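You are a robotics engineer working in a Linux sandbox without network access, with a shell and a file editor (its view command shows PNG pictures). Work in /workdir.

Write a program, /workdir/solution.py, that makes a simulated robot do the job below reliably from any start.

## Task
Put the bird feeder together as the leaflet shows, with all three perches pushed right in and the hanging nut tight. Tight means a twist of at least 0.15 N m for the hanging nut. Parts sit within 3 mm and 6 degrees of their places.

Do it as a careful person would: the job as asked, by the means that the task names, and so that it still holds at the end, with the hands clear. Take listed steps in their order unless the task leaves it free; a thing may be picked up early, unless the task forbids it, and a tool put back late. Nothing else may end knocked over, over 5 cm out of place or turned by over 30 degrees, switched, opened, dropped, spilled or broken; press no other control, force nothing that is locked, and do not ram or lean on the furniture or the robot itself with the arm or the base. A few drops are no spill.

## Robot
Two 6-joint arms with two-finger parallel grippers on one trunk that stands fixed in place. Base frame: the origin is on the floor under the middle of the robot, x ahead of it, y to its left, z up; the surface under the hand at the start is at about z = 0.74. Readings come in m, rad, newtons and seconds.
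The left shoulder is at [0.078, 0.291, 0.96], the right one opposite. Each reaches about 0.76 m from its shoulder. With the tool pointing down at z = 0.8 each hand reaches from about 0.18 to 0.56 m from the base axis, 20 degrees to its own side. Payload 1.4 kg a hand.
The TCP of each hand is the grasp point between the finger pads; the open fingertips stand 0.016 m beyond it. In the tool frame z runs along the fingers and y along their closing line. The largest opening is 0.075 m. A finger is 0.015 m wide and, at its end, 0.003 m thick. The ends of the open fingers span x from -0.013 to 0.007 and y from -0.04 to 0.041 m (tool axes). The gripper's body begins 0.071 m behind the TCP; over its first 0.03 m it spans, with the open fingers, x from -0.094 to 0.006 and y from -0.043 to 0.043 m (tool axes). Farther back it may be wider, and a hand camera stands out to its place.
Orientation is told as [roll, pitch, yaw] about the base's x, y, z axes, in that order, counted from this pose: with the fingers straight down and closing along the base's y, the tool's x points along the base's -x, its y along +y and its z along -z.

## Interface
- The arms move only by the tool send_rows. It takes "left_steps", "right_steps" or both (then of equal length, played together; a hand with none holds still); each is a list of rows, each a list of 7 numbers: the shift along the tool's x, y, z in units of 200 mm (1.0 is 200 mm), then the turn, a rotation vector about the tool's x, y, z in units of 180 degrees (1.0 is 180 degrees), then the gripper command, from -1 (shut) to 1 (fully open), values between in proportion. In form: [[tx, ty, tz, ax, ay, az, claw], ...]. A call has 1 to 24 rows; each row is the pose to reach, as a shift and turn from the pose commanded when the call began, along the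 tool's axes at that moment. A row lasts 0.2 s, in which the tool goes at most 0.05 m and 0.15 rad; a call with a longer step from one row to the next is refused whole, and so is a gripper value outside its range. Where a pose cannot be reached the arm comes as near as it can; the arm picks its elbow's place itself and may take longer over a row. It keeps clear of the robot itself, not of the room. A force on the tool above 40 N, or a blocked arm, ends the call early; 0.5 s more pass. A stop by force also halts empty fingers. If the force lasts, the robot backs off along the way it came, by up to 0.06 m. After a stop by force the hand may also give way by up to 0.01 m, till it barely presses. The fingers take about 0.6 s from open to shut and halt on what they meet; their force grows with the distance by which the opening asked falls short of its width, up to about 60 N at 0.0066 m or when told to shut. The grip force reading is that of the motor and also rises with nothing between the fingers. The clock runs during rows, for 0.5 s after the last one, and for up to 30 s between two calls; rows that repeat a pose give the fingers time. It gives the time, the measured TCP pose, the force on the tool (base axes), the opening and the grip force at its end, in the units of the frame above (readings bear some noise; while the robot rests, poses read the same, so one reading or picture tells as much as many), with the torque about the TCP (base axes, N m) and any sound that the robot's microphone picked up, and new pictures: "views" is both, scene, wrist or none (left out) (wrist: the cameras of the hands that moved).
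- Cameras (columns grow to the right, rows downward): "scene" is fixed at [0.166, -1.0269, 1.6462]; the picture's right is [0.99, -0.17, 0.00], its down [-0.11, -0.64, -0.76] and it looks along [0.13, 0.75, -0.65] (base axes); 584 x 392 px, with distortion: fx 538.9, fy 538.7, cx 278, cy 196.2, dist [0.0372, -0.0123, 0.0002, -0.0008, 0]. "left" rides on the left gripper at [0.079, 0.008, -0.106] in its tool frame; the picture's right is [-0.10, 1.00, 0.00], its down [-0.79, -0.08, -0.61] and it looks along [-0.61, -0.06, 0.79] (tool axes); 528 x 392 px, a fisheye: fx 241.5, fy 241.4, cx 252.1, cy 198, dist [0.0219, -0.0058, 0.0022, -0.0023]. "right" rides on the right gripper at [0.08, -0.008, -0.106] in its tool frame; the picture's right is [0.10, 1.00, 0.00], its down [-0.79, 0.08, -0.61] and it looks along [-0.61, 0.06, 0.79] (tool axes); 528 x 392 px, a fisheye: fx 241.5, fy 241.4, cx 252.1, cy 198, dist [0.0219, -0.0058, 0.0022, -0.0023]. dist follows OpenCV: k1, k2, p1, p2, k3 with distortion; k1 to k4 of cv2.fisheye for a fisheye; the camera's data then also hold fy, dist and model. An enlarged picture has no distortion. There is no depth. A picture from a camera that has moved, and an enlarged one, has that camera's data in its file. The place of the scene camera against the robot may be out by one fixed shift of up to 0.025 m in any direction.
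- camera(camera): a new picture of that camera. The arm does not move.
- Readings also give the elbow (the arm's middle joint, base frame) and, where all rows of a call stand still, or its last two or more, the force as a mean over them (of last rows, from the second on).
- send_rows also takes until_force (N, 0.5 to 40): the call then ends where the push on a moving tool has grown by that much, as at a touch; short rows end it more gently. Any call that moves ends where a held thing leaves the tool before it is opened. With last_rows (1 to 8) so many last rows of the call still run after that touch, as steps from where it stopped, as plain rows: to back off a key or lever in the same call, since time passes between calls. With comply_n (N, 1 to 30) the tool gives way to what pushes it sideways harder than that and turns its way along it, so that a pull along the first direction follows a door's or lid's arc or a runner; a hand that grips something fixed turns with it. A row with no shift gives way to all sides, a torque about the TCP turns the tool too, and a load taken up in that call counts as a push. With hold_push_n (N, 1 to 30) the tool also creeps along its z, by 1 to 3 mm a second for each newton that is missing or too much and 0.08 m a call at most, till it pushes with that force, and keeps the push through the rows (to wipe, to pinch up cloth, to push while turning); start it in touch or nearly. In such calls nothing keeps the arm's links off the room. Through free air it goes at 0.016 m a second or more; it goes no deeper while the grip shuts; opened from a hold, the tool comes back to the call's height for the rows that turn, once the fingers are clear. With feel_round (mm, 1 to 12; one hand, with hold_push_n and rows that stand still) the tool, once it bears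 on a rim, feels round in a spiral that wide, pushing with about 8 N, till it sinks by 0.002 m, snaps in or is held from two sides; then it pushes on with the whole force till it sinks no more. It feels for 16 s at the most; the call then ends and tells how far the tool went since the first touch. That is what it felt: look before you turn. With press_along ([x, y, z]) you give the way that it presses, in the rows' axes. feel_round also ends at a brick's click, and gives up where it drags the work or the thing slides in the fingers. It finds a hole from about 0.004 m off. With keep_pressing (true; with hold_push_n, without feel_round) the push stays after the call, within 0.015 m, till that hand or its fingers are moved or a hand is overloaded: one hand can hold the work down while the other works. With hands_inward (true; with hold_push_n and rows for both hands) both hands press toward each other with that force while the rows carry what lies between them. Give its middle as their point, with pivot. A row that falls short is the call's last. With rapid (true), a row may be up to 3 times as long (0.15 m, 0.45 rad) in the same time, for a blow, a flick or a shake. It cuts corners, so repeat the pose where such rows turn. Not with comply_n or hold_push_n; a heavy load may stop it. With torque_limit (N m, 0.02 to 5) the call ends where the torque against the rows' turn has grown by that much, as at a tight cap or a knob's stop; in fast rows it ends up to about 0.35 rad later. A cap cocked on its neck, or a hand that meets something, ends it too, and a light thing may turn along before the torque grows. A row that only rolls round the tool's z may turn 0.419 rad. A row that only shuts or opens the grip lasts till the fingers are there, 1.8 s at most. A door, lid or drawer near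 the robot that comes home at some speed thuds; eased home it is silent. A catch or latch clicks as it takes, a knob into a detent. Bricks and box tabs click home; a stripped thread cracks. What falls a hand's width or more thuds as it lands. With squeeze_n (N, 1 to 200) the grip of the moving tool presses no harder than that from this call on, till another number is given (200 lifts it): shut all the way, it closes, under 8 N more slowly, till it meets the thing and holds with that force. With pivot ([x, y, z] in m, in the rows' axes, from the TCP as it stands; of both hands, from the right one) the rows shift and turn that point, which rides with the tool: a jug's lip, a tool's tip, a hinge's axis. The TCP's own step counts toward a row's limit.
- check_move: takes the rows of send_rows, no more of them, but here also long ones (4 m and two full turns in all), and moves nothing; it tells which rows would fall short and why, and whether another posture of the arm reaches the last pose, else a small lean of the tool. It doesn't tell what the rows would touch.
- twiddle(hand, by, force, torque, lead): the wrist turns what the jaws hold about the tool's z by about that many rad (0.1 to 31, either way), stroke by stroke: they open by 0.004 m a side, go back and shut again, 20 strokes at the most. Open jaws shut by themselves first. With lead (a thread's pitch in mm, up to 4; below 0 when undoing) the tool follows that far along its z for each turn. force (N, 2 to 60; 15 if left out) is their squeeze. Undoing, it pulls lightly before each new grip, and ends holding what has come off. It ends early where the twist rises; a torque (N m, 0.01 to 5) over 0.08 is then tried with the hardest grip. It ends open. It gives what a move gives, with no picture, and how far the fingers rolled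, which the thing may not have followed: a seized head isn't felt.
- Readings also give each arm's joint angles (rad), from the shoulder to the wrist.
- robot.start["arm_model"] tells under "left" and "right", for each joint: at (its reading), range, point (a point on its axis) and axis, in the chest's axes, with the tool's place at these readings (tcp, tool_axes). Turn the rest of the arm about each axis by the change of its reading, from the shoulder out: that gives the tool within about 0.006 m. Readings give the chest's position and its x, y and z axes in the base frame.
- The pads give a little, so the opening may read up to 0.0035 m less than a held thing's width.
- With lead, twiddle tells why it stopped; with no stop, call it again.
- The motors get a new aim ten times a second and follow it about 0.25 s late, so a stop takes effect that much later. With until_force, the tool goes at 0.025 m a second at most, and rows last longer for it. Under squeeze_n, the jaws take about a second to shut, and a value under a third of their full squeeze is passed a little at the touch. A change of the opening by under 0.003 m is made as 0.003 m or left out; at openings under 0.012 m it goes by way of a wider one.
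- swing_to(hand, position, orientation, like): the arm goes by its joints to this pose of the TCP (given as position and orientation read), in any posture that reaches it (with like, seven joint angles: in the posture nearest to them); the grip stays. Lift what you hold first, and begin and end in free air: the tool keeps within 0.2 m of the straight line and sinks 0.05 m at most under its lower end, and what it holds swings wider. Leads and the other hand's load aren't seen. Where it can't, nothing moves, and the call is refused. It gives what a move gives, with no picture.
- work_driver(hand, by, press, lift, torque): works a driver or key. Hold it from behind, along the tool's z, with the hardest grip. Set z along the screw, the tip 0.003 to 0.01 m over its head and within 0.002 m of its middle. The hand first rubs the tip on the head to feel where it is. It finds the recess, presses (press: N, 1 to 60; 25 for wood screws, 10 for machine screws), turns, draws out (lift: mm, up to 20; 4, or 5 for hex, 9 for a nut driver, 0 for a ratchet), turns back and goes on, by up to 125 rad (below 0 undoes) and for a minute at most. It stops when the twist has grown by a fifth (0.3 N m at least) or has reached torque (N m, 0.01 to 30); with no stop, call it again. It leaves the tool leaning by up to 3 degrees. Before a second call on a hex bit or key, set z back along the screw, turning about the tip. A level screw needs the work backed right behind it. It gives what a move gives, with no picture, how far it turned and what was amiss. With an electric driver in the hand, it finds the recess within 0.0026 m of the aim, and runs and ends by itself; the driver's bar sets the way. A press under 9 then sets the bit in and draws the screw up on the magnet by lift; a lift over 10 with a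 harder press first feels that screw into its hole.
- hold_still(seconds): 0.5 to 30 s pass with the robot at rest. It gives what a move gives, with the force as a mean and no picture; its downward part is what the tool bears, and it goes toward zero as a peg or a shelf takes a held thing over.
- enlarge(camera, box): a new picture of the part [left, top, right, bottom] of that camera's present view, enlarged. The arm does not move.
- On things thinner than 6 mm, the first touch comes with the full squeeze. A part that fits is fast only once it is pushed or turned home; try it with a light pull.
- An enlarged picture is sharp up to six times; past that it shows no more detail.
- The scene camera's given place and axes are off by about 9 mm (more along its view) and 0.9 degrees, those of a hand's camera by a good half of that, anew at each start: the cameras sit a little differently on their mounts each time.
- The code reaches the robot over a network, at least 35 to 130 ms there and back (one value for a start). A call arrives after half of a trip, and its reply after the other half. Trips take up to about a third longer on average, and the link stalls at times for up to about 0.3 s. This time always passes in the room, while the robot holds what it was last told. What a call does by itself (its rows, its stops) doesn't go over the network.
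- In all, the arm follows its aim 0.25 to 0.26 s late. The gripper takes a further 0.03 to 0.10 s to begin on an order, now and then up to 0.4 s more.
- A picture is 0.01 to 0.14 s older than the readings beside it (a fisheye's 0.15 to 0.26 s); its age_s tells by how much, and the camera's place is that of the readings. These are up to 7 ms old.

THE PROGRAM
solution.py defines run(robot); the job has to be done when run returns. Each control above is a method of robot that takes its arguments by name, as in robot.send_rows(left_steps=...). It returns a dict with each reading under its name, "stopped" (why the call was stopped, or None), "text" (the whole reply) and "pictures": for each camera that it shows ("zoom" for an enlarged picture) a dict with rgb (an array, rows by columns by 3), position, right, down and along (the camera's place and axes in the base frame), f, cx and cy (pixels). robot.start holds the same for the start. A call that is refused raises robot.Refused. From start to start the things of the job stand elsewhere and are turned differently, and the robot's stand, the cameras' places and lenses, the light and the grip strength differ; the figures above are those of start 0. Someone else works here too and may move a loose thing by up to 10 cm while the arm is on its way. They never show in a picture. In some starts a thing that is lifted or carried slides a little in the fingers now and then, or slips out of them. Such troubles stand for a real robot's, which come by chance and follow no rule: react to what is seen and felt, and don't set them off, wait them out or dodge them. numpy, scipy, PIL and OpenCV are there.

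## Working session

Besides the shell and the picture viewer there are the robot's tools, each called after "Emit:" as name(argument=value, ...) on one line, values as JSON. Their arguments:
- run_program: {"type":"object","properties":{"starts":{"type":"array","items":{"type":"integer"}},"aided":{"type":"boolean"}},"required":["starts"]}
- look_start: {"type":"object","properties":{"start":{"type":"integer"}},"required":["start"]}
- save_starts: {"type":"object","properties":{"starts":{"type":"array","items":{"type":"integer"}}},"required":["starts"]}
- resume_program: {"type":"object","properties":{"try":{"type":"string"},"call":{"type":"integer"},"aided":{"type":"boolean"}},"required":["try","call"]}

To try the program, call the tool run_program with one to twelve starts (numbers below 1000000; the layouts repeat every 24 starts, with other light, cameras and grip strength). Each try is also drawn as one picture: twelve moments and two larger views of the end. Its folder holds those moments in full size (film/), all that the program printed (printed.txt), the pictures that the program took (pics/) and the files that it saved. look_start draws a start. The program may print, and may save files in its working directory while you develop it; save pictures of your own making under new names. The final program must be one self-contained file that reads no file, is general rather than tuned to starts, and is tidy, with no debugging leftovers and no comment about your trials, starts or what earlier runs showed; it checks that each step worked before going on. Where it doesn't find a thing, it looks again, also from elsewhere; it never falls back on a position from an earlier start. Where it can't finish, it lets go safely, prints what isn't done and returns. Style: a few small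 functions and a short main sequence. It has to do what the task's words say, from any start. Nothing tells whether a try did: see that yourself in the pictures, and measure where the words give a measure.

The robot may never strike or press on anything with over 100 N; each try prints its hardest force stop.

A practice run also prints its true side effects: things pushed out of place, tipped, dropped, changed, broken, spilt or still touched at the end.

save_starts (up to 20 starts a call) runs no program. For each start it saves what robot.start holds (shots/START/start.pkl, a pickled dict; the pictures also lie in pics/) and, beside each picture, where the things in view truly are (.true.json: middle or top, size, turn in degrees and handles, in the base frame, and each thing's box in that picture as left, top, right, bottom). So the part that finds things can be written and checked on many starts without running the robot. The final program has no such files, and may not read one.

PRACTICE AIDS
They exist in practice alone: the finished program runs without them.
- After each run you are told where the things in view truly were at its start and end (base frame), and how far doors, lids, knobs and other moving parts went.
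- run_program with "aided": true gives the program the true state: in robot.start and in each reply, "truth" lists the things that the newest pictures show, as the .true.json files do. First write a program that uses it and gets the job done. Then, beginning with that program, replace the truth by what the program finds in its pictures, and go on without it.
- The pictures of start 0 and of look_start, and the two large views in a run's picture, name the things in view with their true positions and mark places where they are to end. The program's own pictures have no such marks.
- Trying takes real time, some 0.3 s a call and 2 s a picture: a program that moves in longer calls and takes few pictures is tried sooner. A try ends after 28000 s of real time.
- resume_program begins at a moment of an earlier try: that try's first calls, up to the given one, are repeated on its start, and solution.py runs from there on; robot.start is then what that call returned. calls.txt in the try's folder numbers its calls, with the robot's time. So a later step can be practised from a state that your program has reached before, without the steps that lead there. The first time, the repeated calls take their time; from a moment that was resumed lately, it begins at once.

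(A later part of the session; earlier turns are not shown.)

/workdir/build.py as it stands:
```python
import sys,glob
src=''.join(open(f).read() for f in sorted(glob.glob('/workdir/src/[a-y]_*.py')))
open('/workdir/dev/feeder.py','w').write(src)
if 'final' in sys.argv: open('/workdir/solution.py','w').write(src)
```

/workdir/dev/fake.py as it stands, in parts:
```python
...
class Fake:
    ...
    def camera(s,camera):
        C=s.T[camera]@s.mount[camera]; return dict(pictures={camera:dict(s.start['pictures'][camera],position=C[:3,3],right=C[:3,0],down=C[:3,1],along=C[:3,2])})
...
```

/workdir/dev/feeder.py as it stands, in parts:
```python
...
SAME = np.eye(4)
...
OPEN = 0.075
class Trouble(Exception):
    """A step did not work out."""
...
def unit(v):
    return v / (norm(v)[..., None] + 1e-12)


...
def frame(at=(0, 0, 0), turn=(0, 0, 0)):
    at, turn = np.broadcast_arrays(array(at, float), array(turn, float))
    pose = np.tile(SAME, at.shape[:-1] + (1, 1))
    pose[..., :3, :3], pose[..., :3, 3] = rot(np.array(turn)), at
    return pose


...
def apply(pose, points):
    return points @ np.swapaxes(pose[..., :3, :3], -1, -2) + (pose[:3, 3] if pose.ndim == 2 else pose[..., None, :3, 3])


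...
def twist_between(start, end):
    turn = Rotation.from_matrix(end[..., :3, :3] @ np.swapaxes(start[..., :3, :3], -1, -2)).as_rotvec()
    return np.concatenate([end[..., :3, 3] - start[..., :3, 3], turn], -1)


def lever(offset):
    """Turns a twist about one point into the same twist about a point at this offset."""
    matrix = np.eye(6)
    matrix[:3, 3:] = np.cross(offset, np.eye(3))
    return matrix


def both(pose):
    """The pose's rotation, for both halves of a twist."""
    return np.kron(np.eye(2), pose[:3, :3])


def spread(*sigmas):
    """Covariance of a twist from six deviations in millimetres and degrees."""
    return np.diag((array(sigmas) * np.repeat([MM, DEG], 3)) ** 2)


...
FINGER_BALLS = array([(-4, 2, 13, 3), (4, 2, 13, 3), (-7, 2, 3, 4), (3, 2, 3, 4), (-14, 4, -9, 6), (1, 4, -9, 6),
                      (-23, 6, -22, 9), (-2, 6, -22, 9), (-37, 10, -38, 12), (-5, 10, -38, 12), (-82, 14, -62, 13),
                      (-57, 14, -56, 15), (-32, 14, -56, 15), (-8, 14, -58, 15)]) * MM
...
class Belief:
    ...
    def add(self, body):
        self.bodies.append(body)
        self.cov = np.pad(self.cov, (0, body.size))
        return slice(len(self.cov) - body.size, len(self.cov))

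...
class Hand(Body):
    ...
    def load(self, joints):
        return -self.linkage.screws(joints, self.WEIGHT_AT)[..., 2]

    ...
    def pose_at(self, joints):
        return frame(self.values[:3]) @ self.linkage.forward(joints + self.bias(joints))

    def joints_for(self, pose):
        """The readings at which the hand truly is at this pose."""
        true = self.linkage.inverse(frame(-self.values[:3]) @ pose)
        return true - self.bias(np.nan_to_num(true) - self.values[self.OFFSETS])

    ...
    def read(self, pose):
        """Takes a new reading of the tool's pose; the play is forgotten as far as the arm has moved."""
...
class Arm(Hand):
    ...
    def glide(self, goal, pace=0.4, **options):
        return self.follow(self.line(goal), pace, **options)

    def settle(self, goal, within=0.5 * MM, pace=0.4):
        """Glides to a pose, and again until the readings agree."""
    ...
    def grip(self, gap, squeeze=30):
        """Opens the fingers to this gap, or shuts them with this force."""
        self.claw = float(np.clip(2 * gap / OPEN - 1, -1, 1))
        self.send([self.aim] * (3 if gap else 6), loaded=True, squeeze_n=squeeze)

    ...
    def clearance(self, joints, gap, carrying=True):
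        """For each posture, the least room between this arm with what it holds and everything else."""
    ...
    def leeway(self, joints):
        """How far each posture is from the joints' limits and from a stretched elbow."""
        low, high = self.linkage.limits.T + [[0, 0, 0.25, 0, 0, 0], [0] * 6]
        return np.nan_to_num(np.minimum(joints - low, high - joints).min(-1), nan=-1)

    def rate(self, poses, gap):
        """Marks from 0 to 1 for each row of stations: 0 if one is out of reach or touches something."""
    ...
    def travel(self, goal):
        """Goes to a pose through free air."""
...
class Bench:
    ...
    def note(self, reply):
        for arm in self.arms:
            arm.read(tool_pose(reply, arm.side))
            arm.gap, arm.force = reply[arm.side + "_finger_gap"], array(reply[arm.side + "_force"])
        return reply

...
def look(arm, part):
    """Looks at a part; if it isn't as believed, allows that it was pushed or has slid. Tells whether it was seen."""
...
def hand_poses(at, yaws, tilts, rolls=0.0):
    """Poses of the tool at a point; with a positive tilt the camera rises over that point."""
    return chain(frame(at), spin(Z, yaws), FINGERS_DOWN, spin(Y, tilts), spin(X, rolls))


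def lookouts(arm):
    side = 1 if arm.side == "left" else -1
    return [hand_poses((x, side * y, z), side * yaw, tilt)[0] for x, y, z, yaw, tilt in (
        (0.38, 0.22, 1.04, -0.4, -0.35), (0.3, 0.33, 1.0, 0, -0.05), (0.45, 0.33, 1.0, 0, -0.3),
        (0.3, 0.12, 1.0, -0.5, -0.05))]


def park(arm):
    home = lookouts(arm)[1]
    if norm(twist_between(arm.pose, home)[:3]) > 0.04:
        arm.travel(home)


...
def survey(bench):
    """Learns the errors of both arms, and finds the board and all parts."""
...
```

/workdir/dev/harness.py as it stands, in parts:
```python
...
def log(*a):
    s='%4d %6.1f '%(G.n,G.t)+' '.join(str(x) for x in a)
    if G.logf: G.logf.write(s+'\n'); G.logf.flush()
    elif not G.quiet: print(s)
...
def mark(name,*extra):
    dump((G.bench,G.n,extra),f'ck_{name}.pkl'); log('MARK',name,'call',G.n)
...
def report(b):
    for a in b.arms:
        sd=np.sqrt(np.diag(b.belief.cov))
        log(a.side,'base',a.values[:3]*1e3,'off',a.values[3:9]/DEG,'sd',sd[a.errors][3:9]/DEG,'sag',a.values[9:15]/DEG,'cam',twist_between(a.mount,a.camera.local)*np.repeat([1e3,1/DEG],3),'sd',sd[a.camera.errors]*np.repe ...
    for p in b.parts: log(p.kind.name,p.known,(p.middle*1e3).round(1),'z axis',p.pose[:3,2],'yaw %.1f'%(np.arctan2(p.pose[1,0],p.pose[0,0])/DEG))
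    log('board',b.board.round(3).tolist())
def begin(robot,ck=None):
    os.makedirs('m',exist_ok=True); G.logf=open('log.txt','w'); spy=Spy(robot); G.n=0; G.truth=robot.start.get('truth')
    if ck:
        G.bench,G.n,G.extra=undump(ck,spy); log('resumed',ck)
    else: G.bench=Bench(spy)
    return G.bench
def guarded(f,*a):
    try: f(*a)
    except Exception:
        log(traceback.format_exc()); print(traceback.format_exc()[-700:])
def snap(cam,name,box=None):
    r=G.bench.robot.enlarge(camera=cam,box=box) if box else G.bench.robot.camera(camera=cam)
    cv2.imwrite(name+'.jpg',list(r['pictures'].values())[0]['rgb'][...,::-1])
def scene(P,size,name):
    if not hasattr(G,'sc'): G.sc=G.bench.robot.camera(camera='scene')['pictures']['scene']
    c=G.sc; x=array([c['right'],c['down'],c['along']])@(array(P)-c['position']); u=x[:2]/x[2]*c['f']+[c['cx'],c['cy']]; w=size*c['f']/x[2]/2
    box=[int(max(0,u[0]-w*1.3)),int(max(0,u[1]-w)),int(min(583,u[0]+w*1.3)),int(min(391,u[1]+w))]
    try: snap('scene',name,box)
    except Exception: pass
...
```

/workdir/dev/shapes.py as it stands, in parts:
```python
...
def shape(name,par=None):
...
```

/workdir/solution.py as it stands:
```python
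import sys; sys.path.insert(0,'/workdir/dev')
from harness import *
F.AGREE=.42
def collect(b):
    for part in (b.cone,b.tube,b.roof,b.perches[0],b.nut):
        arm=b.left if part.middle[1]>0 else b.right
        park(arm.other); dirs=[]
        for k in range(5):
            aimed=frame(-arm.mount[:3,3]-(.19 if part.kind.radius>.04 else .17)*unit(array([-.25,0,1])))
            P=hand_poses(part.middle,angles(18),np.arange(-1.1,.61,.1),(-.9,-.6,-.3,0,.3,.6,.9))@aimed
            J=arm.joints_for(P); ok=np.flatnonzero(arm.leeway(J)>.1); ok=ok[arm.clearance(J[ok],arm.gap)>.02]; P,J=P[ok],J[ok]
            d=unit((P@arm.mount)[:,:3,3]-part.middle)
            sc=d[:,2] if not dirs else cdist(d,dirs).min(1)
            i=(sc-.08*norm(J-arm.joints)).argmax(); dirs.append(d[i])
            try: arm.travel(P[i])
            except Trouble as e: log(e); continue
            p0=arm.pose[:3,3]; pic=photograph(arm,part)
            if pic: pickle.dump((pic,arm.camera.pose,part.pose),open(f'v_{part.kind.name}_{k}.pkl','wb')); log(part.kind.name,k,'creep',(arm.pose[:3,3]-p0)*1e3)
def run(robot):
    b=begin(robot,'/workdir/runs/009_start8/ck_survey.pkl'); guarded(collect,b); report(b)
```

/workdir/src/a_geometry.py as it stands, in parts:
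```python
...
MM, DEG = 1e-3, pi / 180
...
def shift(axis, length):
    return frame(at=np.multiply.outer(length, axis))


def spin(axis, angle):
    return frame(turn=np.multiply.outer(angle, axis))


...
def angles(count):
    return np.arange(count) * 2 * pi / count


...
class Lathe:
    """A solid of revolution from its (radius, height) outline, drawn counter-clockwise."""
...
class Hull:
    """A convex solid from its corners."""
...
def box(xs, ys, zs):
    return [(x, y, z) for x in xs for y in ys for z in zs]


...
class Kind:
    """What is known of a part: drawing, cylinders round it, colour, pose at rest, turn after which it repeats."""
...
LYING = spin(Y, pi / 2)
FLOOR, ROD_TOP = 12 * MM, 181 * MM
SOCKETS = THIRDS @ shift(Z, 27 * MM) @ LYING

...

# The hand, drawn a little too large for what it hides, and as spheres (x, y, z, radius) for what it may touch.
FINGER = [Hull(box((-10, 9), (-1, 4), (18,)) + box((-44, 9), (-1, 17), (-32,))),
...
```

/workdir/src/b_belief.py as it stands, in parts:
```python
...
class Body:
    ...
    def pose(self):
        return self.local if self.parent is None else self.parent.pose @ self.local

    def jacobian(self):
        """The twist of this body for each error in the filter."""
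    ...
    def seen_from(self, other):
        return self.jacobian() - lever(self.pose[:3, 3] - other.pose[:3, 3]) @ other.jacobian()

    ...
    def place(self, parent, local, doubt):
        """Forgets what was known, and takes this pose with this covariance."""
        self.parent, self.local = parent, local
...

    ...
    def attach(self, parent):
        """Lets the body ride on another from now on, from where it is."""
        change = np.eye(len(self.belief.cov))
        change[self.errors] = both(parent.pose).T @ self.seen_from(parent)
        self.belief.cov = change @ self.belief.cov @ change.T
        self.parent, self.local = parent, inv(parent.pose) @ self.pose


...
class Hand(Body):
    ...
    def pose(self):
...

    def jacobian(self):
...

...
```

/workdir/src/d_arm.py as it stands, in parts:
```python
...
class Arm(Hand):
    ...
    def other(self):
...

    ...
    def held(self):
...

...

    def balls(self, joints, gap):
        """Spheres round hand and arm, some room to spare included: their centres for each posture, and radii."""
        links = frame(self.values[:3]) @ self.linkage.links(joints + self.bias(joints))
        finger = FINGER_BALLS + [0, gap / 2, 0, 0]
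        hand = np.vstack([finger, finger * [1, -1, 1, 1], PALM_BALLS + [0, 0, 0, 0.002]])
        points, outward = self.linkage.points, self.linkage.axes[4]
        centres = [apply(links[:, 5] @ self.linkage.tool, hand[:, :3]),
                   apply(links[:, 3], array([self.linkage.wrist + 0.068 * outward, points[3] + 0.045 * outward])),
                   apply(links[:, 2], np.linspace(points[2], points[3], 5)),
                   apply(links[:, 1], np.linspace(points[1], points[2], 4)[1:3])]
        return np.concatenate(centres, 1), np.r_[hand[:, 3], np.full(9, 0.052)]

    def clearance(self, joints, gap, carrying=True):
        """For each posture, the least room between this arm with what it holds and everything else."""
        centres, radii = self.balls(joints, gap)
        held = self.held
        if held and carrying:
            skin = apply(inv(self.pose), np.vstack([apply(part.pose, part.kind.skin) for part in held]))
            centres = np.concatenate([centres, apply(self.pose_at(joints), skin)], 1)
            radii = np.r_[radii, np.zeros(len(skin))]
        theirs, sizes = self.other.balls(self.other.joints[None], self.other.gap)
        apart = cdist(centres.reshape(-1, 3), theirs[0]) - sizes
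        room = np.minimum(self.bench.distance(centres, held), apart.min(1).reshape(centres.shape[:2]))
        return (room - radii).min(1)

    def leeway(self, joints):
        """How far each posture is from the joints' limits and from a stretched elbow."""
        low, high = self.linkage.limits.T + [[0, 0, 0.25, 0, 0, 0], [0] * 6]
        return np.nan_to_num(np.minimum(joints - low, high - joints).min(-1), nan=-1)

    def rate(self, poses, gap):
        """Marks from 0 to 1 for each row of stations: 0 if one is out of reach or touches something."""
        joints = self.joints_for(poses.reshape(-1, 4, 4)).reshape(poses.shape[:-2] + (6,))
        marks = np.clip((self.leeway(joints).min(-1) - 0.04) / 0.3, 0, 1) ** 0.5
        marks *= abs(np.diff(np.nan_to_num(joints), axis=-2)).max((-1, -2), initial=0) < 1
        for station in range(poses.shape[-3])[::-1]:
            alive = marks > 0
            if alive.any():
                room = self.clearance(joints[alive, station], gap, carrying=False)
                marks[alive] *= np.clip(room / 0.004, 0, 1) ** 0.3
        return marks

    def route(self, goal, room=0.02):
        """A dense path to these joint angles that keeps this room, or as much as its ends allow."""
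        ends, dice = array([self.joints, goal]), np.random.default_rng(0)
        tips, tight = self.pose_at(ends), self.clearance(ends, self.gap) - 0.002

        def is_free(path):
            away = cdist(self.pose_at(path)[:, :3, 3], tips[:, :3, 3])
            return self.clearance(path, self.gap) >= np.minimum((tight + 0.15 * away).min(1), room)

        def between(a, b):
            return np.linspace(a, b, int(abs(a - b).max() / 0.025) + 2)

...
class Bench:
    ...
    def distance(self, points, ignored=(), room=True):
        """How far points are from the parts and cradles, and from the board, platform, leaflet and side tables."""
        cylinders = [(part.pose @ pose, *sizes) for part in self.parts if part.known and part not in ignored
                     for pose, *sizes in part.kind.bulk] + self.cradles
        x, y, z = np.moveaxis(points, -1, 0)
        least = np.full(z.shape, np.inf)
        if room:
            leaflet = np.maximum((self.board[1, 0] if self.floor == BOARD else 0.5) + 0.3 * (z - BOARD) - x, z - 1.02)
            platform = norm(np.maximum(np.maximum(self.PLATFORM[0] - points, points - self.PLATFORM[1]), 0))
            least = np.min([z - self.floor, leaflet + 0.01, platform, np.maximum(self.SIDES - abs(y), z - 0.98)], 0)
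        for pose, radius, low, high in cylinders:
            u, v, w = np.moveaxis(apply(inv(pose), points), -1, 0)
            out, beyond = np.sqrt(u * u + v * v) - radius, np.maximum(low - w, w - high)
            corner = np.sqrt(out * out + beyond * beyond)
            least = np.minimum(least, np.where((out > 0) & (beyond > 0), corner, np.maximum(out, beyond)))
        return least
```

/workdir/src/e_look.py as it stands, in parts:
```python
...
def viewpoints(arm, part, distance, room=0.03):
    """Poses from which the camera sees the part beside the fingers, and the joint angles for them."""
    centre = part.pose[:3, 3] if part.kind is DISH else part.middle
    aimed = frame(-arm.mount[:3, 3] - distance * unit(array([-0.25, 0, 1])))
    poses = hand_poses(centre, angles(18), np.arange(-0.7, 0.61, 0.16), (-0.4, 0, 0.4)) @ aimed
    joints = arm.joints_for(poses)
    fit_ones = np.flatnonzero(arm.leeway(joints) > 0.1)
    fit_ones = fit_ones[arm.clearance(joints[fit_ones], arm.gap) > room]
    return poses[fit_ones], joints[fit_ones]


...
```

View /workdir/pics/m.png

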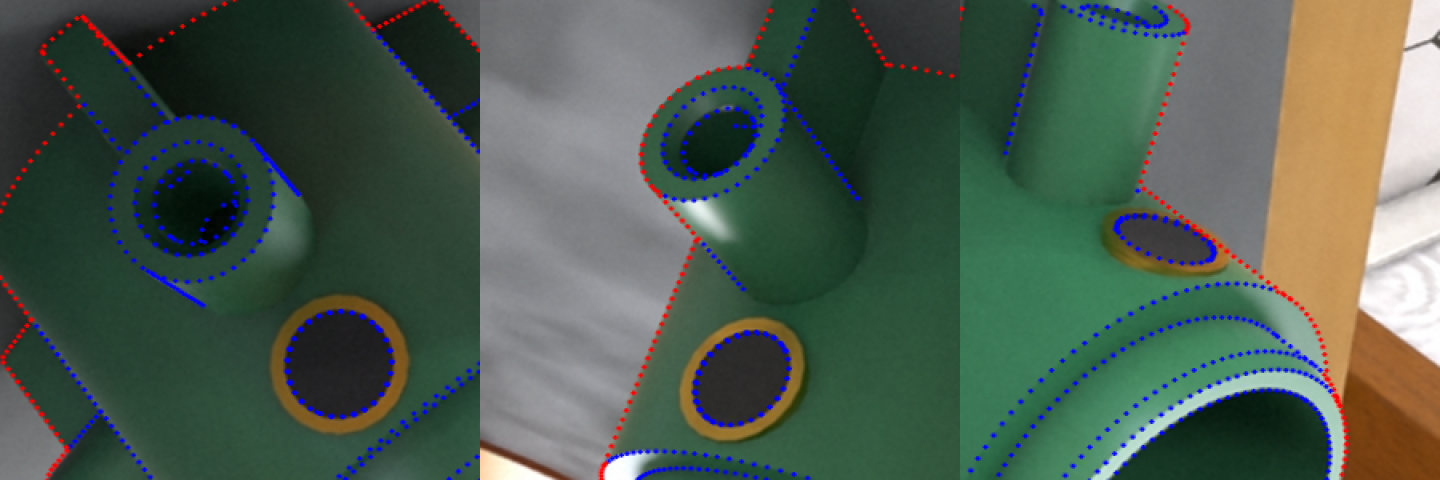

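```bash
cd /workdir; python3 - <<'E'
import re
s=open('src/a_geometry.py').read()
a=s.index('SOCKETS = THIRDS'); b=s.index('# The hand, drawn')
new='''SOCKETS, PORTS = (THIRDS @ shift(Z, height * MM) @ LYING for height in (24, 41))
EYE = shift(Z, 28 * MM) @ LYING

DISH = Kind("dish",
            [Lathe([(0, 0), (65.5, 0), (68.4, 22.4), (72.8, 22.4), (72.8, 22.5), (68.4, 22.5), (62.7, 12), (0, 12)]),
             Lathe([(0, 12), (3, 12), (3, 179.8), (1.8, 181), (0, 181)])]
            + [Hull(box((31, 43.7), (s * 3.6, s * 8.5), (12, 17.5)) + box((31, 43.7), (s * 5.5,), (19.1,)), third)
               for third in THIRDS for s in (1, -1)],
            [(73, 0, 22.5), (3, 22, 181)], (1.12, 0.1), period=2 * pi / 3)
CONE = Kind("cone", [Lathe([(3.6, 0), (19, 0), (19, 12), (6.5, 27), (3.6, 27)])],
            [(19, 0, 14), (13, 14, 27)], (-0.53, 2.27))
COLLAR = Kind("collar",
              [Lathe([(20.4, 0), (28, 0), (28, 50), (23.8, 50), (23.8, 57), (22.8, 59), (20.3, 59)])]
              + [Lathe([(0, 24), (7.9, 24), (7.9, 48), (5.5, 48), (4, 46.5), (4, 29), (0, 29)], s) for s in SOCKETS]
              + [Lathe([(0, 26), (7, 26), (7, 28.7), (5.5, 28.7), (5.5, 28.4), (0, 28.4)], port) for port in PORTS]
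              + [Hull(box((25, 43.8), (-2.6, 2.6), (0, 20)), third) for third in THIRDS],
              [(28, 0, 50), (24, 50, 59)] + [(8, 27, 48, s) for s in SOCKETS], (1.36, 0.06), period=2 * pi / 3)
PERCH = Kind("perch", [Lathe([(0, 0), (2.8, 0), (4, 1.2), (4, 18), (6, 18), (6, 72), (4, 74), (0, 74)])],
             [(6, 0, 74)], (-0.45, 0.69), shift(Z, 14 * MM) @ LYING @ shift(Z, -37 * MM), 2 * pi)
TUBE = Kind("tube", [Lathe([(24.4, 0), (27.3, 0), (27.3, 85), (24.4, 85)])], [(27.5, 0, 85)], (0.19, -0.04),
            clear=True)
ROOF = Kind("roof", [Lathe([(3.4, 0), (55, 0), (55, 1.9), (28.8, 13), (12.6, 18), (12.6, 32.7), (3.4, 32.7)])],
            [(55, 0, 6), (42, 6, 13), (28, 13, 18), (13, 18, 33)], (-1.37, 1.41))
NUT = Kind("nut",
           [Lathe([(3.2, 0), (13, 0), (13, 12), (9.2, 12), (9.2, 14.1), (6.9, 16.1), (3.2, 16.1)]),
            Lathe(np.c_[11.8 + 2.6 * np.cos(angles(16)), 2.6 * np.sin(angles(16))], EYE)],
           [(13, 0, 14), (14.5, -2.6, 2.6, EYE)], (-0.55, 1.34),
           shift(Z, 9 * MM) @ spin(Y, 110 * DEG) @ shift(Z, -21 * MM), 2 * pi)

'''
open('src/a_geometry.py','w').write(s[:a]+new+s[b:])
E
python3 build.py; python3 - <<'E'
import json,glob
for n in range(24):
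    T={}
    for f in glob.glob(f'/workdir/shots/{n}/pics/*.true.json'):
        for t in json.load(open(f))['things']:
            T.setdefault(t['name'].split()[-1],set()).add((round(t['centre'][0]*1e3),round(t['centre'][1]*1e3),int(t['yaw'])))
    f=lambda k,y=False:' '.join('%4d,%4d'%p[:2]+(',%4d'%p[2] if y else '') for p in sorted(T.get(k,[]),key=lambda p:-p[1])[:1]) or ' '*9
    print('%2d'%n,'B',f('board',1),'D',f('dish',1),'cone',f('cone'),'col',f('collar'),'tub',f('tube'),'roof',f('roof'),'p',f('perch'),'nut',f('nut',1))
E
```

```text
 0 B  381, -32, -89 D  334,  93,  38 cone  229,-104 col  272, 285 tub  397, 308 roof  456,-240 p  317,-204 nut  481,-410, 156
 1 B  393,  53, -90 D  445,  35,  92 cone  521, 261 col  415, 224 tub  415, 416 roof  243,  26 p  324,-116 nut  450,-235, 139
 2 B  431,   3, -89 D  351,  61,-124 cone  548, 143 col  549, 227 tub  302, 217 roof  545,-154 p  367,-169 nut  406,-332, -70Traceback (most recent call last):
  File "<stdin>", line 6, in <module>
KeyError: 'yaw'
```

```bash
cd /workdir; python3 - <<'E'
import json,glob
for n in range(24):
    T={}
    for f in glob.glob(f'/workdir/shots/{n}/pics/*.true.json'):
        for t in json.load(open(f))['things']:
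            T.setdefault(t['name'].split()[-1],set()).add((round(t['centre'][0]*1e3),round(t['centre'][1]*1e3),int(t.get('yaw',999))))
    f=lambda k,y=False:' '.join('%4d,%4d'%p[:2]+(',%4d'%p[2] if y else '') for p in sorted(T.get(k,[]),key=lambda p:-p[1])[:1]) or ' '*9
    print('%2d'%n,'B',f('board',1),'D',f('dish',1),'cone',f('cone'),'col',f('collar'),'tub',f('tube'),'roof',f('roof'),'p',f('perch'),'nut',f('nut',1))
E
```

```text
 0 B  381, -32, -89 D  334,  93,  38 cone  229,-104 col  272, 285 tub  397, 308 roof  456,-240 p  317,-204 nut  481,-410, 156
 1 B  393,  53, -90 D  445,  35,  92 cone  521, 261 col  415, 224 tub  415, 416 roof  243,  26 p  324,-116 nut  450,-235, 139
 2 B  431,   3, -89 D  351,  61,-124 cone  548, 143 col  549, 227 tub  302, 217 roof  545,-154 p  367,-169 nut  406,-332, -70
 3 B  481,  59, -91 D  390,  -4,   7 cone  361, 273 col  452, 471 tub  508, 332 roof  574, -97 p  410,-110 nut  582,-300, 124
 4 B  390,   5, -90 D  375, -27, -86 cone  451, 106 col  463, 255 tub  225, 120 roof  509,-179 p  321,-165 nut  391,-305, -34
 5 B  388,  14, -90 D  429,  22, -77 cone  539, 238 col  327, 385 tub  266, 276 roof  439,-198 p  318,-155 nut  402,-324, -17
 6 B  439, -26, -89 D  339, -93, 172 cone  291,  30 col  440, 382 tub  503, 249 roof  549,-188 p  373,-197 nut  454,-334,  55
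 7 B           D  468, -47, 101 cone  430,  69 col  388, 165 tub  563, 142 roof  633, -25 p  470,-250 nut  575,-397,-134
 8 B  387,  -2, -90 D  407,  -2, -90 cone  361, 169 col  288, 284 tub  474, 310 roof  245,  15 p  319,-173 nut  525,-381,   7
 9 B  376,  19, -90 D  296,  43, 131 cone  241, 199 col  270, 307 tub  372, 200 roof  461,-164 p  308,-151 nut  420,-306,-112
10 B  395, -42, -90 D  296, -17, -62 cone  309, 268 col  485, 246 tub  472,  77 roof  468,-202 p  325,-212 nut  437,-437, 173
11 B  389,  98, -91 D  409,  97, -91 cone  210, 181 col  510, 279 tub  343, 455 roof  249,  23 p  317, -71 nut  462,-238, 164
12 B  390, -45, -90 D  385,   1,  12 cone  211,-152 col  470, 154 tub  225,   7 roof  493,-262 p  321,-215 nut  529,-416,  57
13 B           D  483, -54,  81 cone  358,  17 col  509, 140 tub  519, 337 roof  654,-381 p  422,-223 nut  509,-455, 135
14 B  490,  55, -90 D  511,  84, 113 cone  372,   9 col  484, 429 tub  301, 114 roof  524,-358 p  421,-115 nut  526,-254,  16
15 B  328,  20, -90 D  308,  50,-149 cone  349, 195 col  255, 396 tub  377, 405 roof  380,-227 p  261,-150 nut  420,-370, 162
16 B  333,  76, -90 D  252,  68, -42 cone  244, 321 col  449, 221 tub  381, 420 roof  447,-110 p  263, -94 nut  294,-253, -88
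17 B  340,   5, -90 D  350,  -5, -22 cone  235, 237 col  376, 193 tub  312, 357 roof  443,-196 p  271,-165 nut  373,-318, 144
18 B  437,  11, -89 D  457,  11, -89 cone  574, 124 col  551, 276 tub  440, 350 roof  286, -11 p  371,-161 nut  448,-384,  67
19 B  440,   5, -90 D  476,  33, -80 cone  312, -48 col  355, 303 tub  335,  69 roof  613,-301 p  371,-165 nut  445,-358, -26
20 B  340,  55, -90 D  263,  59, -37 cone  444,  92 col  366, 420 tub  260, 306 roof  399,-138 p  271,-115 nut  366,-338, -61
21 B  440,  53, -89 D  409,  36,  76 cone  376, 285 col  429, 387 tub  279, 285 roof  616,-273 p  375,-118 nut  516,-334, 106
22 B  390, -95, -90 D  339, -63,  82 cone  212,  14 col  496,  55 tub  468, 177 roof  456,-315 p  321,-265 nut  381,-425, -79
23 B  490, -45, -90 D  499, -73,  88 cone  388, 226 col  531, 145 tub  356, 112 roof  590,-286 p  421,-215 nut  592,-423, -65
```

```bash
cd /workdir; python3 - <<'E'
s=open('src/b_belief.py').read()
s=s.replace('''        """Lets the body ride on another from now on, from where it is."""
        change = np.eye(len(self.belief.cov))
        change[self.errors] = both(parent.pose).T @ self.seen_from(parent)
        self.belief.cov = change @ self.belief.cov @ change.T
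        self.parent, self.local = parent, inv(parent.pose) @ self.pose
''','''        """Lets the body ride on another, or on nothing, from now on, from where it is."""
        change = np.eye(len(self.belief.cov))
        change[self.errors] = both(parent.pose).T @ self.seen_from(parent) if parent else self.jacobian()
        self.belief.cov = change @ self.belief.cov @ change.T
        self.parent, self.local = parent, inv(parent.pose) @ self.pose if parent else self.pose
''')
open('src/b_belief.py','w').write(s)
E
cat > src/f_handle.py <<'E'


# ---------------------------------------------------------------- handling

ROUND = spin(Z, angles(18))
LIFT = shift(Z, 0.045)


class Grip:
    """Ways to hold a part: poses of the tool in its frame, turns that leave it the same, width, and squeeze."""

    def __init__(self, poses, turns, width, squeeze):
        self.poses, self.turns, self.width, self.squeeze = poses, turns, width * MM, squeeze
        self.gap = min(self.width + 0.022, OPEN)


def tip_grips(height, tilts, yaws=0.0):
    """Poses of the tool that hold with the ends of the fingers at this height of a part's axis."""
    return hand_poses(Z * height * MM, yaws, array(tilts) * DEG) @ frame((0.002, 0, -0.01))


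def rate_ways(arm, way, grip, holds):
    """The tool's poses along a part's way for each turn and hold, and their marks."""
    stations = way @ (grip.turns[:, None] @ holds)[:, :, None]
    return stations, arm.rate(stations, grip.gap)


def best_way(arm, way, grip, hold):
    stations, marks = rate_ways(arm, way, grip, hold[None])
    if marks.max() == 0:
        raise Trouble("the %s arm cannot reach" % arm.side)
    return stations[marks.argmax(), 0]


def rate_holds(arm, part, grip, way):
    """Marks for each hold, to pick the part up with it and to bring it along this way."""
    return np.prod([rate_ways(arm, w, grip, grip.poses)[1].max(0) for w in (array([LIFT, SAME]) @ part.pose, way)], 0)


def grasp(arm, part, grip, hold):
    """Shuts the hand on a part."""
    arm.grip(grip.gap)
    above, at = best_way(arm, array([LIFT, SAME]) @ part.pose, grip, hold)
    chosen = inv(part.pose) @ at
    arm.travel(above)
    for height in (0.02, 0):
        if not look(arm, part):
            raise Trouble("cannot see the " + part.kind.name)
        arm.settle(shift(Z, height) @ part.pose @ chosen, 1 * MM + 0.1 * height)
    arm.grip(0, grip.squeeze)
    if abs(arm.gap - grip.width + 0.001) > 0.004:
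        raise Trouble("missed the " + part.kind.name)
    return chosen


def pick(arm, part, grip, hold):
    local = inv(grasp(arm, part, grip, hold))
    part.place(arm, local, lever(local[:3, 3]) @ spread(2, 0.4, 2, 1, 2.5, 1) @ lever(local[:3, 3]).T)
    arm.glide(LIFT @ arm.pose)
    if not look(arm, part):
        raise Trouble("lost the " + part.kind.name)
E
python3 build.py
cat > solution.py <<'E'
import sys; sys.path.insert(0,'/workdir/dev')
from harness import *
def go(b):
    survey(b); report(b); mark('survey')
    arm=b.left
    for k in range(2):
        arm.travel(lookouts(arm)[k]); p0=arm.pose[:3,3]
        for t in (.5,.5,1,2,4):
            b.note(b.robot.hold_still(seconds=t)); log('creep',t,(arm.pose[:3,3]-p0)*1e3)
def run(robot):
    b=begin(robot); guarded(go,b)
E
```

```text
(no output)
```

Emit:
run_program(starts=[9])

```text
start 9: the program ran to its end; ended at 129 s after 61 calls; force stops 0; side effects: none; picture: runs/011_start9/film.png
truly, at the start (base frame, m): feeder dish middle [0.296, 0.043, 0.84], turned 131.0 degrees; seed cone middle [0.241, 0.199, 0.762], turned -175.0 degrees; port collar middle [0.27, 0.307, 0.778], turned 85.0 degrees; perch middle [0.308, -0.151, 0.763], turned -90.0 degrees; perch middle [0.309, -0.211, 0.763], turned -90.0 degrees; perch middle [0.309, -0.271, 0.763], turned -90.0 degrees; seed tube middle [0.372, 0.2, 0.791], turned -163.0 degrees; feeder roof middle [0.461, -0.164, 0.765], turned -109.0 degrees; hanging nut middle [0.42, -0.306, 0.758], turned -112.0 degrees; bird feeder parts board middle [0.376, 0.019, 0.751], turned -90.0 degrees; bird feeder leaflet middle [0.71, 0.114, 0.873], turned -103.0 degrees
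truly, at the end (base frame, m): feeder dish middle [0.296, 0.043, 0.84], turned 131.0 degrees; seed cone middle [0.241, 0.199, 0.762], turned -175.0 degrees; port collar middle [0.27, 0.307, 0.778], turned 85.0 degrees; perch middle [0.308, -0.151, 0.763], turned -90.0 degrees; perch middle [0.309, -0.211, 0.763], turned -90.0 degrees; perch middle [0.309, -0.271, 0.763], turned -90.0 degrees; seed tube middle [0.372, 0.2, 0.791], turned -163.0 degrees; feeder roof middle [0.461, -0.164, 0.765], turned -109.0 degrees; hanging nut middle [0.42, -0.306, 0.758], turned -112.0 degrees; bird feeder parts board middle [0.376, 0.019, 0.751], turned -90.0 degrees; sponge middle [0.535, -0.655, 0.896]; coffee bean beaker middle [0.39, -0.75, 0.92], turned 90.0 degrees
```

```bash
cd /workdir; cat runs/011_start9/log.txt
```

```text
   7   17.5 see L dish ok agree 0.87 chi 1.7 size 113 [-4.1 13.5 11.7 -0.7  2.2  4.3] 0.8s
   9   23.9 see L dish ok agree 0.91 chi 1.4 size 196 [-6.8  4.1 -0.4 -0.4  1.3 -0.3] 0.5s
  11   28.9 see L dish NO agree 0.55 chi 3.2 size 197 [-0.9 -5.  -0.2 -0.2  0.1 -0.1] 0.4s
  12   28.9 see L dish ok agree 0.57 chi 0.7 size 178 [-1.2 -5.1 -0.1 -0.1  0.1  0. ] 0.4s
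  15   38.4 see L dish ok agree 0.97 chi 6.1 size 200 [5.8 4.  2.3 0.1 0.  0.1] 0.4s
  17   42.4 see L dish ok agree 0.96 chi 0.9 size 200 [-0.5  1.6 -0.   0.2  0.1  0.1] 0.5s
  23   55.2 see R dish ok agree 0.58 chi 2.6 size 128 [-15.8  -1.4  -4.4  -0.1   2.    0.6] 0.5s
  26   65.2 see R dish ok agree 0.85 chi 9.0 size 200 [-14.8   0.3  -9.8   0.3   2.5  -0.3] 0.4s
  29   72.1 see R dish ok agree 0.83 chi 1.2 size 200 [ 0.9 -1.9 -2.5  0.2 -0.1 -0. ] 0.4s
  32   78.5 see R dish ok agree 0.96 chi 0.9 size 200 [ 0.3 -1.1 -0.1  0.   0.1  0. ] 0.4s
  39   88.8 see L roof ok agree 0.97 chi 9.1 size 115 [  7.8 -28.9  -4.6   0.2   0.3  -0. ] 0.3s
  40   88.8 see L cone NO agree 0.36 chi 0.9 size 33 [-6.3  2.  -0.  -0.   0.   0. ] 0.1s
  41   88.8 see L tube ok agree 0.91 chi 7.2 size 80 [-21.    9.9  -1.6  -0.1  -0.1   0. ] 0.2s
  42   88.8 see L perch ok agree 0.94 chi 0.2 size 45 [-3.5  1.  -0.1  0.  -0.5  0.8] 0.6s
  43   88.8 see L perch ok agree 0.95 chi 0.7 size 49 [ 6.5  2.9 -0.5  0.  -0.4  0.4] 0.5s
  44   88.8 see L perch ok agree 0.94 chi 6.5 size 53 [21.4 -3.1  0.6  0.  -0.3  0.2] 0.6s
  45   88.8 see L nut ok agree 0.77 chi 7.5 size 34 [-11.8  12.6  -0.9  -1.3  -2.1   0.6] 1.2s
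  48   99.0 see L collar ok agree 0.89 chi 6.2 size 137 [-13.4   0.6  -2.5   0.3   0.1   4.6] 1.3s
  49   99.0 see L cone ok agree 0.95 chi 1.3 size 67 [-6.1 -3.5 -0.7  0.1  0.   0. ] 0.2s
  49   99.0 left base [-2.48 -0.93 -6.53] off [ 0.53  0.31 -0.47 -1.47  0.18 -3.63] sd [0.5  0.46 0.56 0.52 0.11 0.53] sag [ 0.    0.55 -2.04  3.92  3.67 -0.  ] cam [-2.82  0.78  3.28  0.26 -0.01  0.04] sd [0.57 1.1  1.64 0.1  0.1  0.47]
  49   99.0 right base [2.49 0.93 0.08] off [0.13 0.06 0.26 0.23 2.97 1.39] sd [0.49 0.58 0.57 0.72 0.12 0.51] sag [ 0.   -0.21  0.09  3.7   3.97  0.  ] cam [ 3.21 -0.5   0.01 -0.09  0.74  0.06] sd [0.56 1.16 1.4  0.12 0.12 0.47]
  49   99.0 dish True [299.8  40.  839.5] z axis [0. 0. 1.] yaw 40.6
  49   99.0 roof True [ 465.2 -166.6  765.5] z axis [0. 0. 1.] yaw 0.0
  49   99.0 collar True [269.1 309.7 778.5] z axis [ 0. -0.  1.] yaw 114.5
  49   99.0 cone True [248.8 201.7 762.5] z axis [ 0. -0.  1.] yaw 0.0
  49   99.0 tube True [378.3 197.8 791.5] z axis [-0.  0.  1.] yaw -0.0
  49   99.0 perch True [ 312.8 -272.5  762.8] z axis [-1.   -0.01 -0.01] yaw 1.0
  49   99.0 perch True [ 312.9 -212.6  762.5] z axis [-1.   -0.   -0.01] yaw 0.4
  49   99.0 perch True [ 313.  -150.8  763.8] z axis [-1. -0. -0.] yaw 0.2
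  49   99.0 nut True [ 424.8 -311.1  756.5] z axis [-0.87  0.31 -0.38] yaw -21.0
  49   99.0 board [[0.21, -0.403], [0.55, 0.437]]
  49   99.0 MARK survey call 49
  51  105.8 creep 0.5 [-0.   0.   0.1]
  52  106.8 creep 0.5 [0.1 0.  0.1]
  53  108.5 creep 1 [ 0.2 -0.1  0.2]
  54  111.0 creep 2 [ 0.29 -0.2   0.29]
  55  115.6 creep 4 [ 0.49 -0.31  0.51]
  57  119.4 creep 0.5 [0. 0. 0.]
  58  120.5 creep 0.5 [0. 0. 0.]
  59  122.1 creep 1 [0. 0. 0.]
  60  124.7 creep 2 [-0.1   0.11  0.  ]
  61  129.3 creep 4 [-0.2   0.11  0.  ]
```

```bash
cd /workdir; cat > solution.py <<'E'
import sys; sys.path.insert(0,'/workdir/dev')
from harness import *
U=np.repeat([1e3,1/DEG],3)
def rel(a,c):
    J=both(c.pose).T@a.seen_from(c); return twist_between(SAME,inv(c.pose)@a.pose)*U, np.sqrt(np.diag(J@a.belief.cov@J.T))*U
def go(b):
    arm,part=b.left,b.cone
    g=Grip(tip_grips(10.5,(12,16,20)),ROUND,38,20)
    way=b.dish.pose@shift(Z,array([.189,.12,.06]))
    m=rate_holds(arm,part,g,way); log('marks',m)
    park(b.right); pick(arm,part,g,g.poses[m.argmax()]); log('gap',arm.gap,'in hand',twist_between(inv(g.poses[m.argmax()]),part.local)[:3]*1e3)
    snap('left','inhand'); mark('cone_held')
    way=b.dish.pose@shift(Z,array([.189,.12,.06]))
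    st=best_way(arm,way,g,inv(part.local)); turn=inv(way[0])@st[0]@part.local
    goal=lambda h:b.dish.pose@shift(Z,h)@turn@inv(part.local)
    arm.travel(goal(.2))
    for k in range(2):
        look(arm,part); look(arm,b.dish); log('rel',*rel(part,b.dish))
        for i in range(3): arm.glide(goal(.187)); log('miss',twist_between(arm.pose,goal(.187))*U)
    snap('left','over')
    o=b.right
    aimed=frame(-o.mount[:3,3]-.2*unit(array([-.25,0,1])))
    P=hand_poses(apply(b.dish.pose,Z*.17),angles(18),np.arange(-1.3,.61,.1),(-.9,-.6,-.3,0,.3,.6,.9))@aimed
    J=o.joints_for(P); ok=np.flatnonzero(o.leeway(J)>.1); ok=ok[o.clearance(J[ok],o.gap)>.03]; P=P[ok]
    d=unit((P@o.mount)[:,:3,3]-part.middle); mine=unit(arm.camera.pose[:3,3]-part.middle)
    o.travel(P[(abs(d@mine)+.5*abs(d[:,2]-.3)).argmin()]); snap('right','side')
    look(o,b.dish); look(o,part); log('rel',*rel(part,b.dish))
    for i in range(3): arm.glide(goal(.186)); log('miss',twist_between(arm.pose,goal(.186))*U)
    look(o,b.dish); look(o,part); log('rel',*rel(part,b.dish)); mark('cone_over')
    for h in (.18,.175,.165,.15,.12,.09,.06):
        arm.glide(goal(h),.25); log(h,'miss',twist_between(arm.pose,goal(h))*U,'F',arm.force)
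        if h in(.175,.06): snap('right','side%d'%(h*1e3))
    scene(b.dish.middle,.3,'sc'); mark('cone_low')
def run(robot):
    b=begin(robot,'/workdir/runs/011_start9/ck_survey.pkl'); guarded(go,b)
E
```

```text
(no output)
```

Emit:
resume_program(try="011_start9", call=49)

```text
start 9: the program ran to its end; ended at 121 s after 13 calls; force stops 0; side effects: bf collar is still touched; picture: runs/012_start9/film.png
truly, at the start (base frame, m): feeder dish middle [0.296, 0.043, 0.84], turned 131.0 degrees; seed cone middle [0.241, 0.199, 0.762], turned -175.0 degrees; port collar middle [0.27, 0.307, 0.778], turned 85.0 degrees; perch middle [0.308, -0.151, 0.763], turned -90.0 degrees; perch middle [0.309, -0.211, 0.763], turned -90.0 degrees; perch middle [0.309, -0.271, 0.763], turned -90.0 degrees; seed tube middle [0.372, 0.2, 0.791], turned -163.0 degrees; feeder roof middle [0.461, -0.164, 0.765], turned -109.0 degrees; hanging nut middle [0.42, -0.306, 0.758], turned -112.0 degrees; bird feeder parts board middle [0.376, 0.019, 0.751], turned -90.0 degrees; bird feeder leaflet middle [0.71, 0.114, 0.873], turned -103.0 degrees
truly, at the end (base frame, m): feeder dish middle [0.296, 0.043, 0.84], turned 131.0 degrees; seed cone middle [0.241, 0.199, 0.762], turned -174.0 degrees; port collar middle [0.267, 0.307, 0.822], turned 85.0 degrees; perch middle [0.308, -0.151, 0.763], turned -90.0 degrees; perch middle [0.309, -0.211, 0.763], turned -90.0 degrees; perch middle [0.309, -0.271, 0.763], turned -90.0 degrees; seed tube middle [0.372, 0.2, 0.791], turned -163.0 degrees; feeder roof middle [0.461, -0.164, 0.765], turned -109.0 degrees; hanging nut middle [0.42, -0.306, 0.758], turned -112.0 degrees; bird feeder parts board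 middle [0.376, 0.019, 0.751], turned -90.0 degrees; sponge middle [0.535, -0.655, 0.896]; coffee bean beaker middle [0.39, -0.75, 0.92], turned 90.0 degrees
Traceback (most recent call last):
  File "/workdir/dev/harness.py", line 79, in guarded
    try: f(*a)
         ~^^^^
  File "solution.py", line 11, in go
    park(b.right); pick(arm,part,g,g.poses[m.argmax()]); log('gap',arm.gap,'in hand',twist_between(inv(g.poses[m.argmax()]),part.local)[:3]*1e3)
                   ~~~~^^^^^^^^^^^^^^^^^^^^^^^^^^^^^^^^
  File "/workdir/dev/feeder.py", line 1138, in pick
    raise Trouble("lost the " + part.kind.name)
feeder.Trouble: lost the cone
```

```bash
cd /workdir; cat $(ls -d runs/* | tail -1)/log.txt
```

```text
  49    0.0 resumed /workdir/runs/011_start9/ck_survey.pkl
  49    0.0 marks [0.96 1.   1.  ]
  52  107.7 see L cone ok agree 0.93 chi 9.8 size 186 [-3.  -1.6 -3.2  0.3  0.5  0. ] 0.5s
  54  109.9 see L cone ok agree 0.93 chi 2.6 size 200 [-0.8 -0.1 -1.2  0.2  0.2  0. ] 0.3s
  61  120.7 see L cone NO agree 0.25 chi 19.9 size 185 [-0.3 -3.2 -6.8  6.6 -1.3  0. ] 0.2s
  62  120.7 see L cone NO agree 0.14 chi 4.5 size 156 [-2.4 -5.9 -4.9  6.8 -3.   0.1] 0.3s
  62  120.7 Traceback (most recent call last):
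  File "/workdir/dev/harness.py", line 79, in guarded
    try: f(*a)
         ~^^^^
  File "solution.py", line 11, in go
    park(b.right); pick(arm,part,g,g.poses[m.argmax()]); log('gap',arm.gap,'in hand',twist_between(inv(g.poses[m.argmax()]),part.local)[:3]*1e3)
                   ~~~~^^^^^^^^^^^^^^^^^^^^^^^^^^^^^^^^
  File "/workdir/dev/feeder.py", line 1138, in pick
    raise Trouble("lost the " + part.kind.name)
feeder.Trouble: lost the cone
```

```bash
cd /workdir; cat runs/012_start9/calls.txt | tail -14 | cut -c1-220; ls runs/012_start9/film runs/012_start9/pics
```

```text
49 101.8 s enlarge
50 103.5 s send_rows
51 107.7 s send_rows
52 107.8 s enlarge
53 109.9 s send_rows
54 110.0 s enlarge
55 112.2 s send_rows
56 113.2 s send_rows
57 114.2 s send_rows
58 115.3 s send_rows
59 118.3 s send_rows
60 120.7 s send_rows
61 120.8 s enlarge
62 121.2 s enlarge
runs/012_start9/film:
00_0s.png
01_15s.png
02_24s.png
03_35s.png
04_48s.png
05_61s.png
06_71s.png
07_83s.png
08_94s.png
09_108s.png
10_114s.png
11_121s.png

runs/012_start9/pics:
065_zoom.json
065_zoom.png
069_zoom.json
069_zoom.png
071_zoom.json
071_zoom.png
080_zoom.json
080_zoom.png
081_zoom.json
081_zoom.png
```

View /workdir/runs/012_start9/film.png

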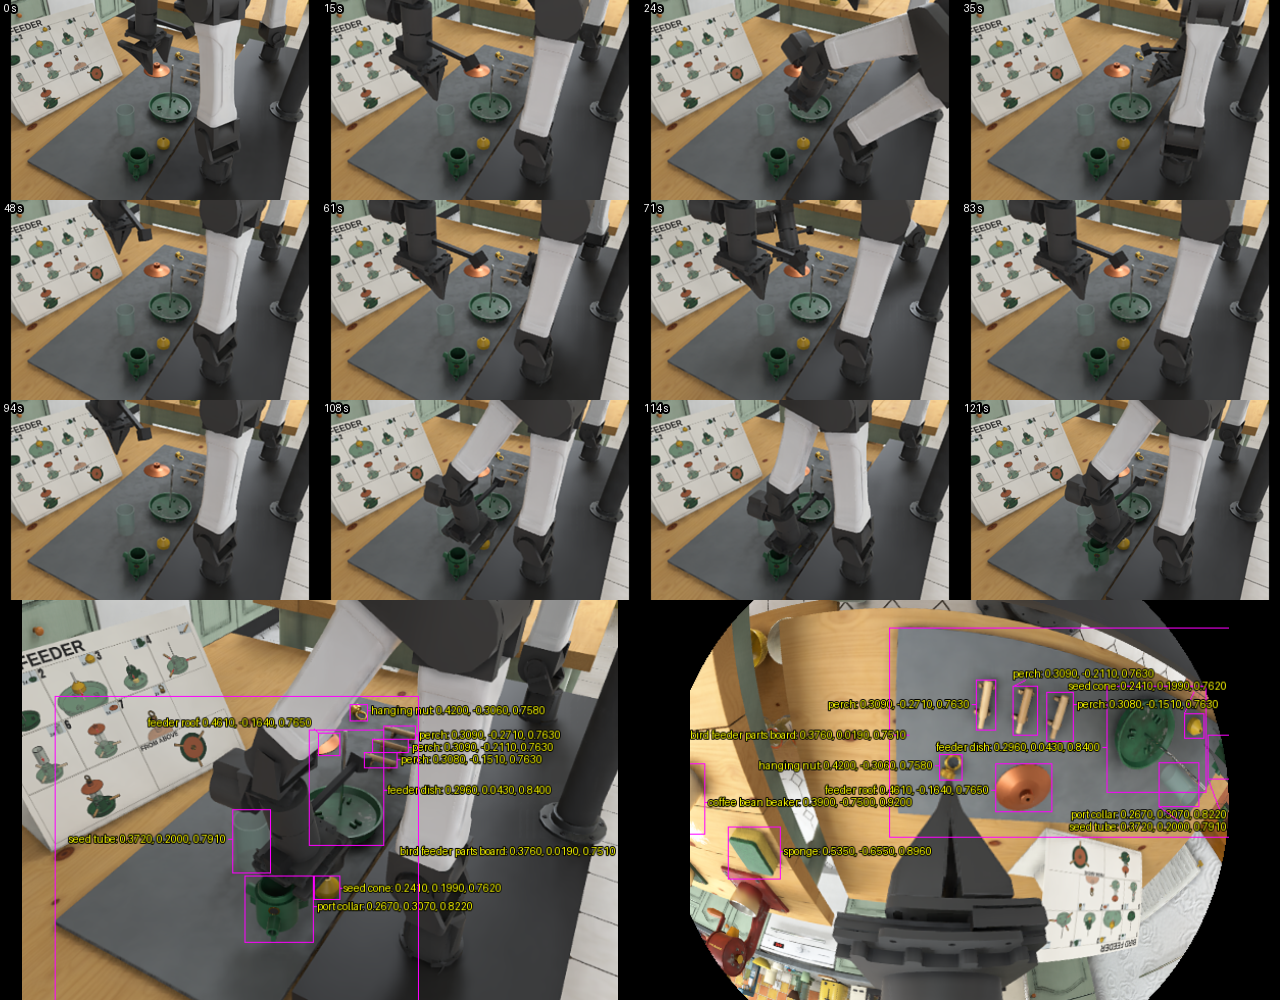

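```bash
cd /workdir; python3 - <<'E'
s=open('src/d_arm.py').read()
s=s.replace('''    def balls(self, joints, gap):''','''    def balls(self, joints, gaps):''')
s=s.replace('''        finger = FINGER_BALLS + [0, gap / 2, 0, 0]
''','''        finger = np.vstack([FINGER_BALLS + [0, gap / 2, 0, 0] for gap in gaps])
''')
a=s.index('    def clearance('); b=s.index('    def leeway(')
s=s[:a]+'''    def clearance(self, joints, gaps=None, part=None):
        """For each posture, the least room round this arm with what it holds, or with these gaps at this part."""
        centres, radii = self.balls(joints, gaps or [self.gap])
        if self.held and part is None:
            skin = apply(inv(self.pose), np.vstack([apply(held.pose, held.kind.skin) for held in self.held]))
            centres = np.concatenate([centres, apply(self.pose_at(joints), skin)], 1)
            radii = np.r_[radii, np.zeros(len(skin))]
        theirs, sizes = self.other.balls(self.other.joints[None], [self.other.gap])
        apart = cdist(centres.reshape(-1, 3), theirs[0]) - sizes
        room = np.minimum(self.bench.distance(centres, self.held + [part]), apart.min(1).reshape(centres.shape[:2]))
        return (room - radii).min(1)

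'''+s[b:]
s=s.replace("def rate(self, poses, gap):","def rate(self, poses, gaps, part):")
s=s.replace('''                room = self.clearance(joints[alive, station], gap, carrying=False)
                marks[alive] *= np.clip(room / 0.004, 0, 1) ** 0.3''','''                room = self.clearance(joints[alive, station], gaps, part)
                marks[alive] *= np.clip((room - 0.002) / 0.01, 0, 1) ** 0.4''')
s=s.replace("self.clearance(ends, self.gap)","self.clearance(ends)").replace("self.clearance(path, self.gap)","self.clearance(path)")
s=s.replace("np.min([z - self.floor, leaflet","np.min([z - self.floor + 0.003, leaflet")
open('src/d_arm.py','w').write(s)
s=open('src/e_look.py').read()
s=s.replace("arm.clearance(joints[fit_ones], arm.gap)","arm.clearance(joints[fit_ones])")
open('src/e_look.py','w').write(s)
s=open('src/f_handle.py').read()
s=s.replace("def rate_ways(arm, way, grip, holds)","def rate_ways(arm, part, way, grip, holds)").replace("arm.rate(stations, grip.gap)","arm.rate(stations, [grip.gap, grip.width], part)")
s=s.replace("def best_way(arm, way","def best_way(arm, part, way").replace("rate_ways(arm, way,","rate_ways(arm, part, way,").replace("rate_ways(arm, w,","rate_ways(arm, part, w,").replace("best_way(arm, array","best_way(arm, part, array")
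open('src/f_handle.py','w').write(s)
s=open('solution.py').read()
s=s.replace("best_way(arm,way","best_way(arm,part,way").replace("o.clearance(J[ok],o.gap)","o.clearance(J[ok])")
open('solution.py','w').write(s)
E
python3 build.py; cat > last.sh <<'E'
#!/bin/bash
d=$(ls -d /workdir/runs/* | tail -1); echo $d; tail -n ${1:-200} $d/log.txt | cut -c1-${2:-200}
E
chmod +x last.sh
```

```text
(no output)
```

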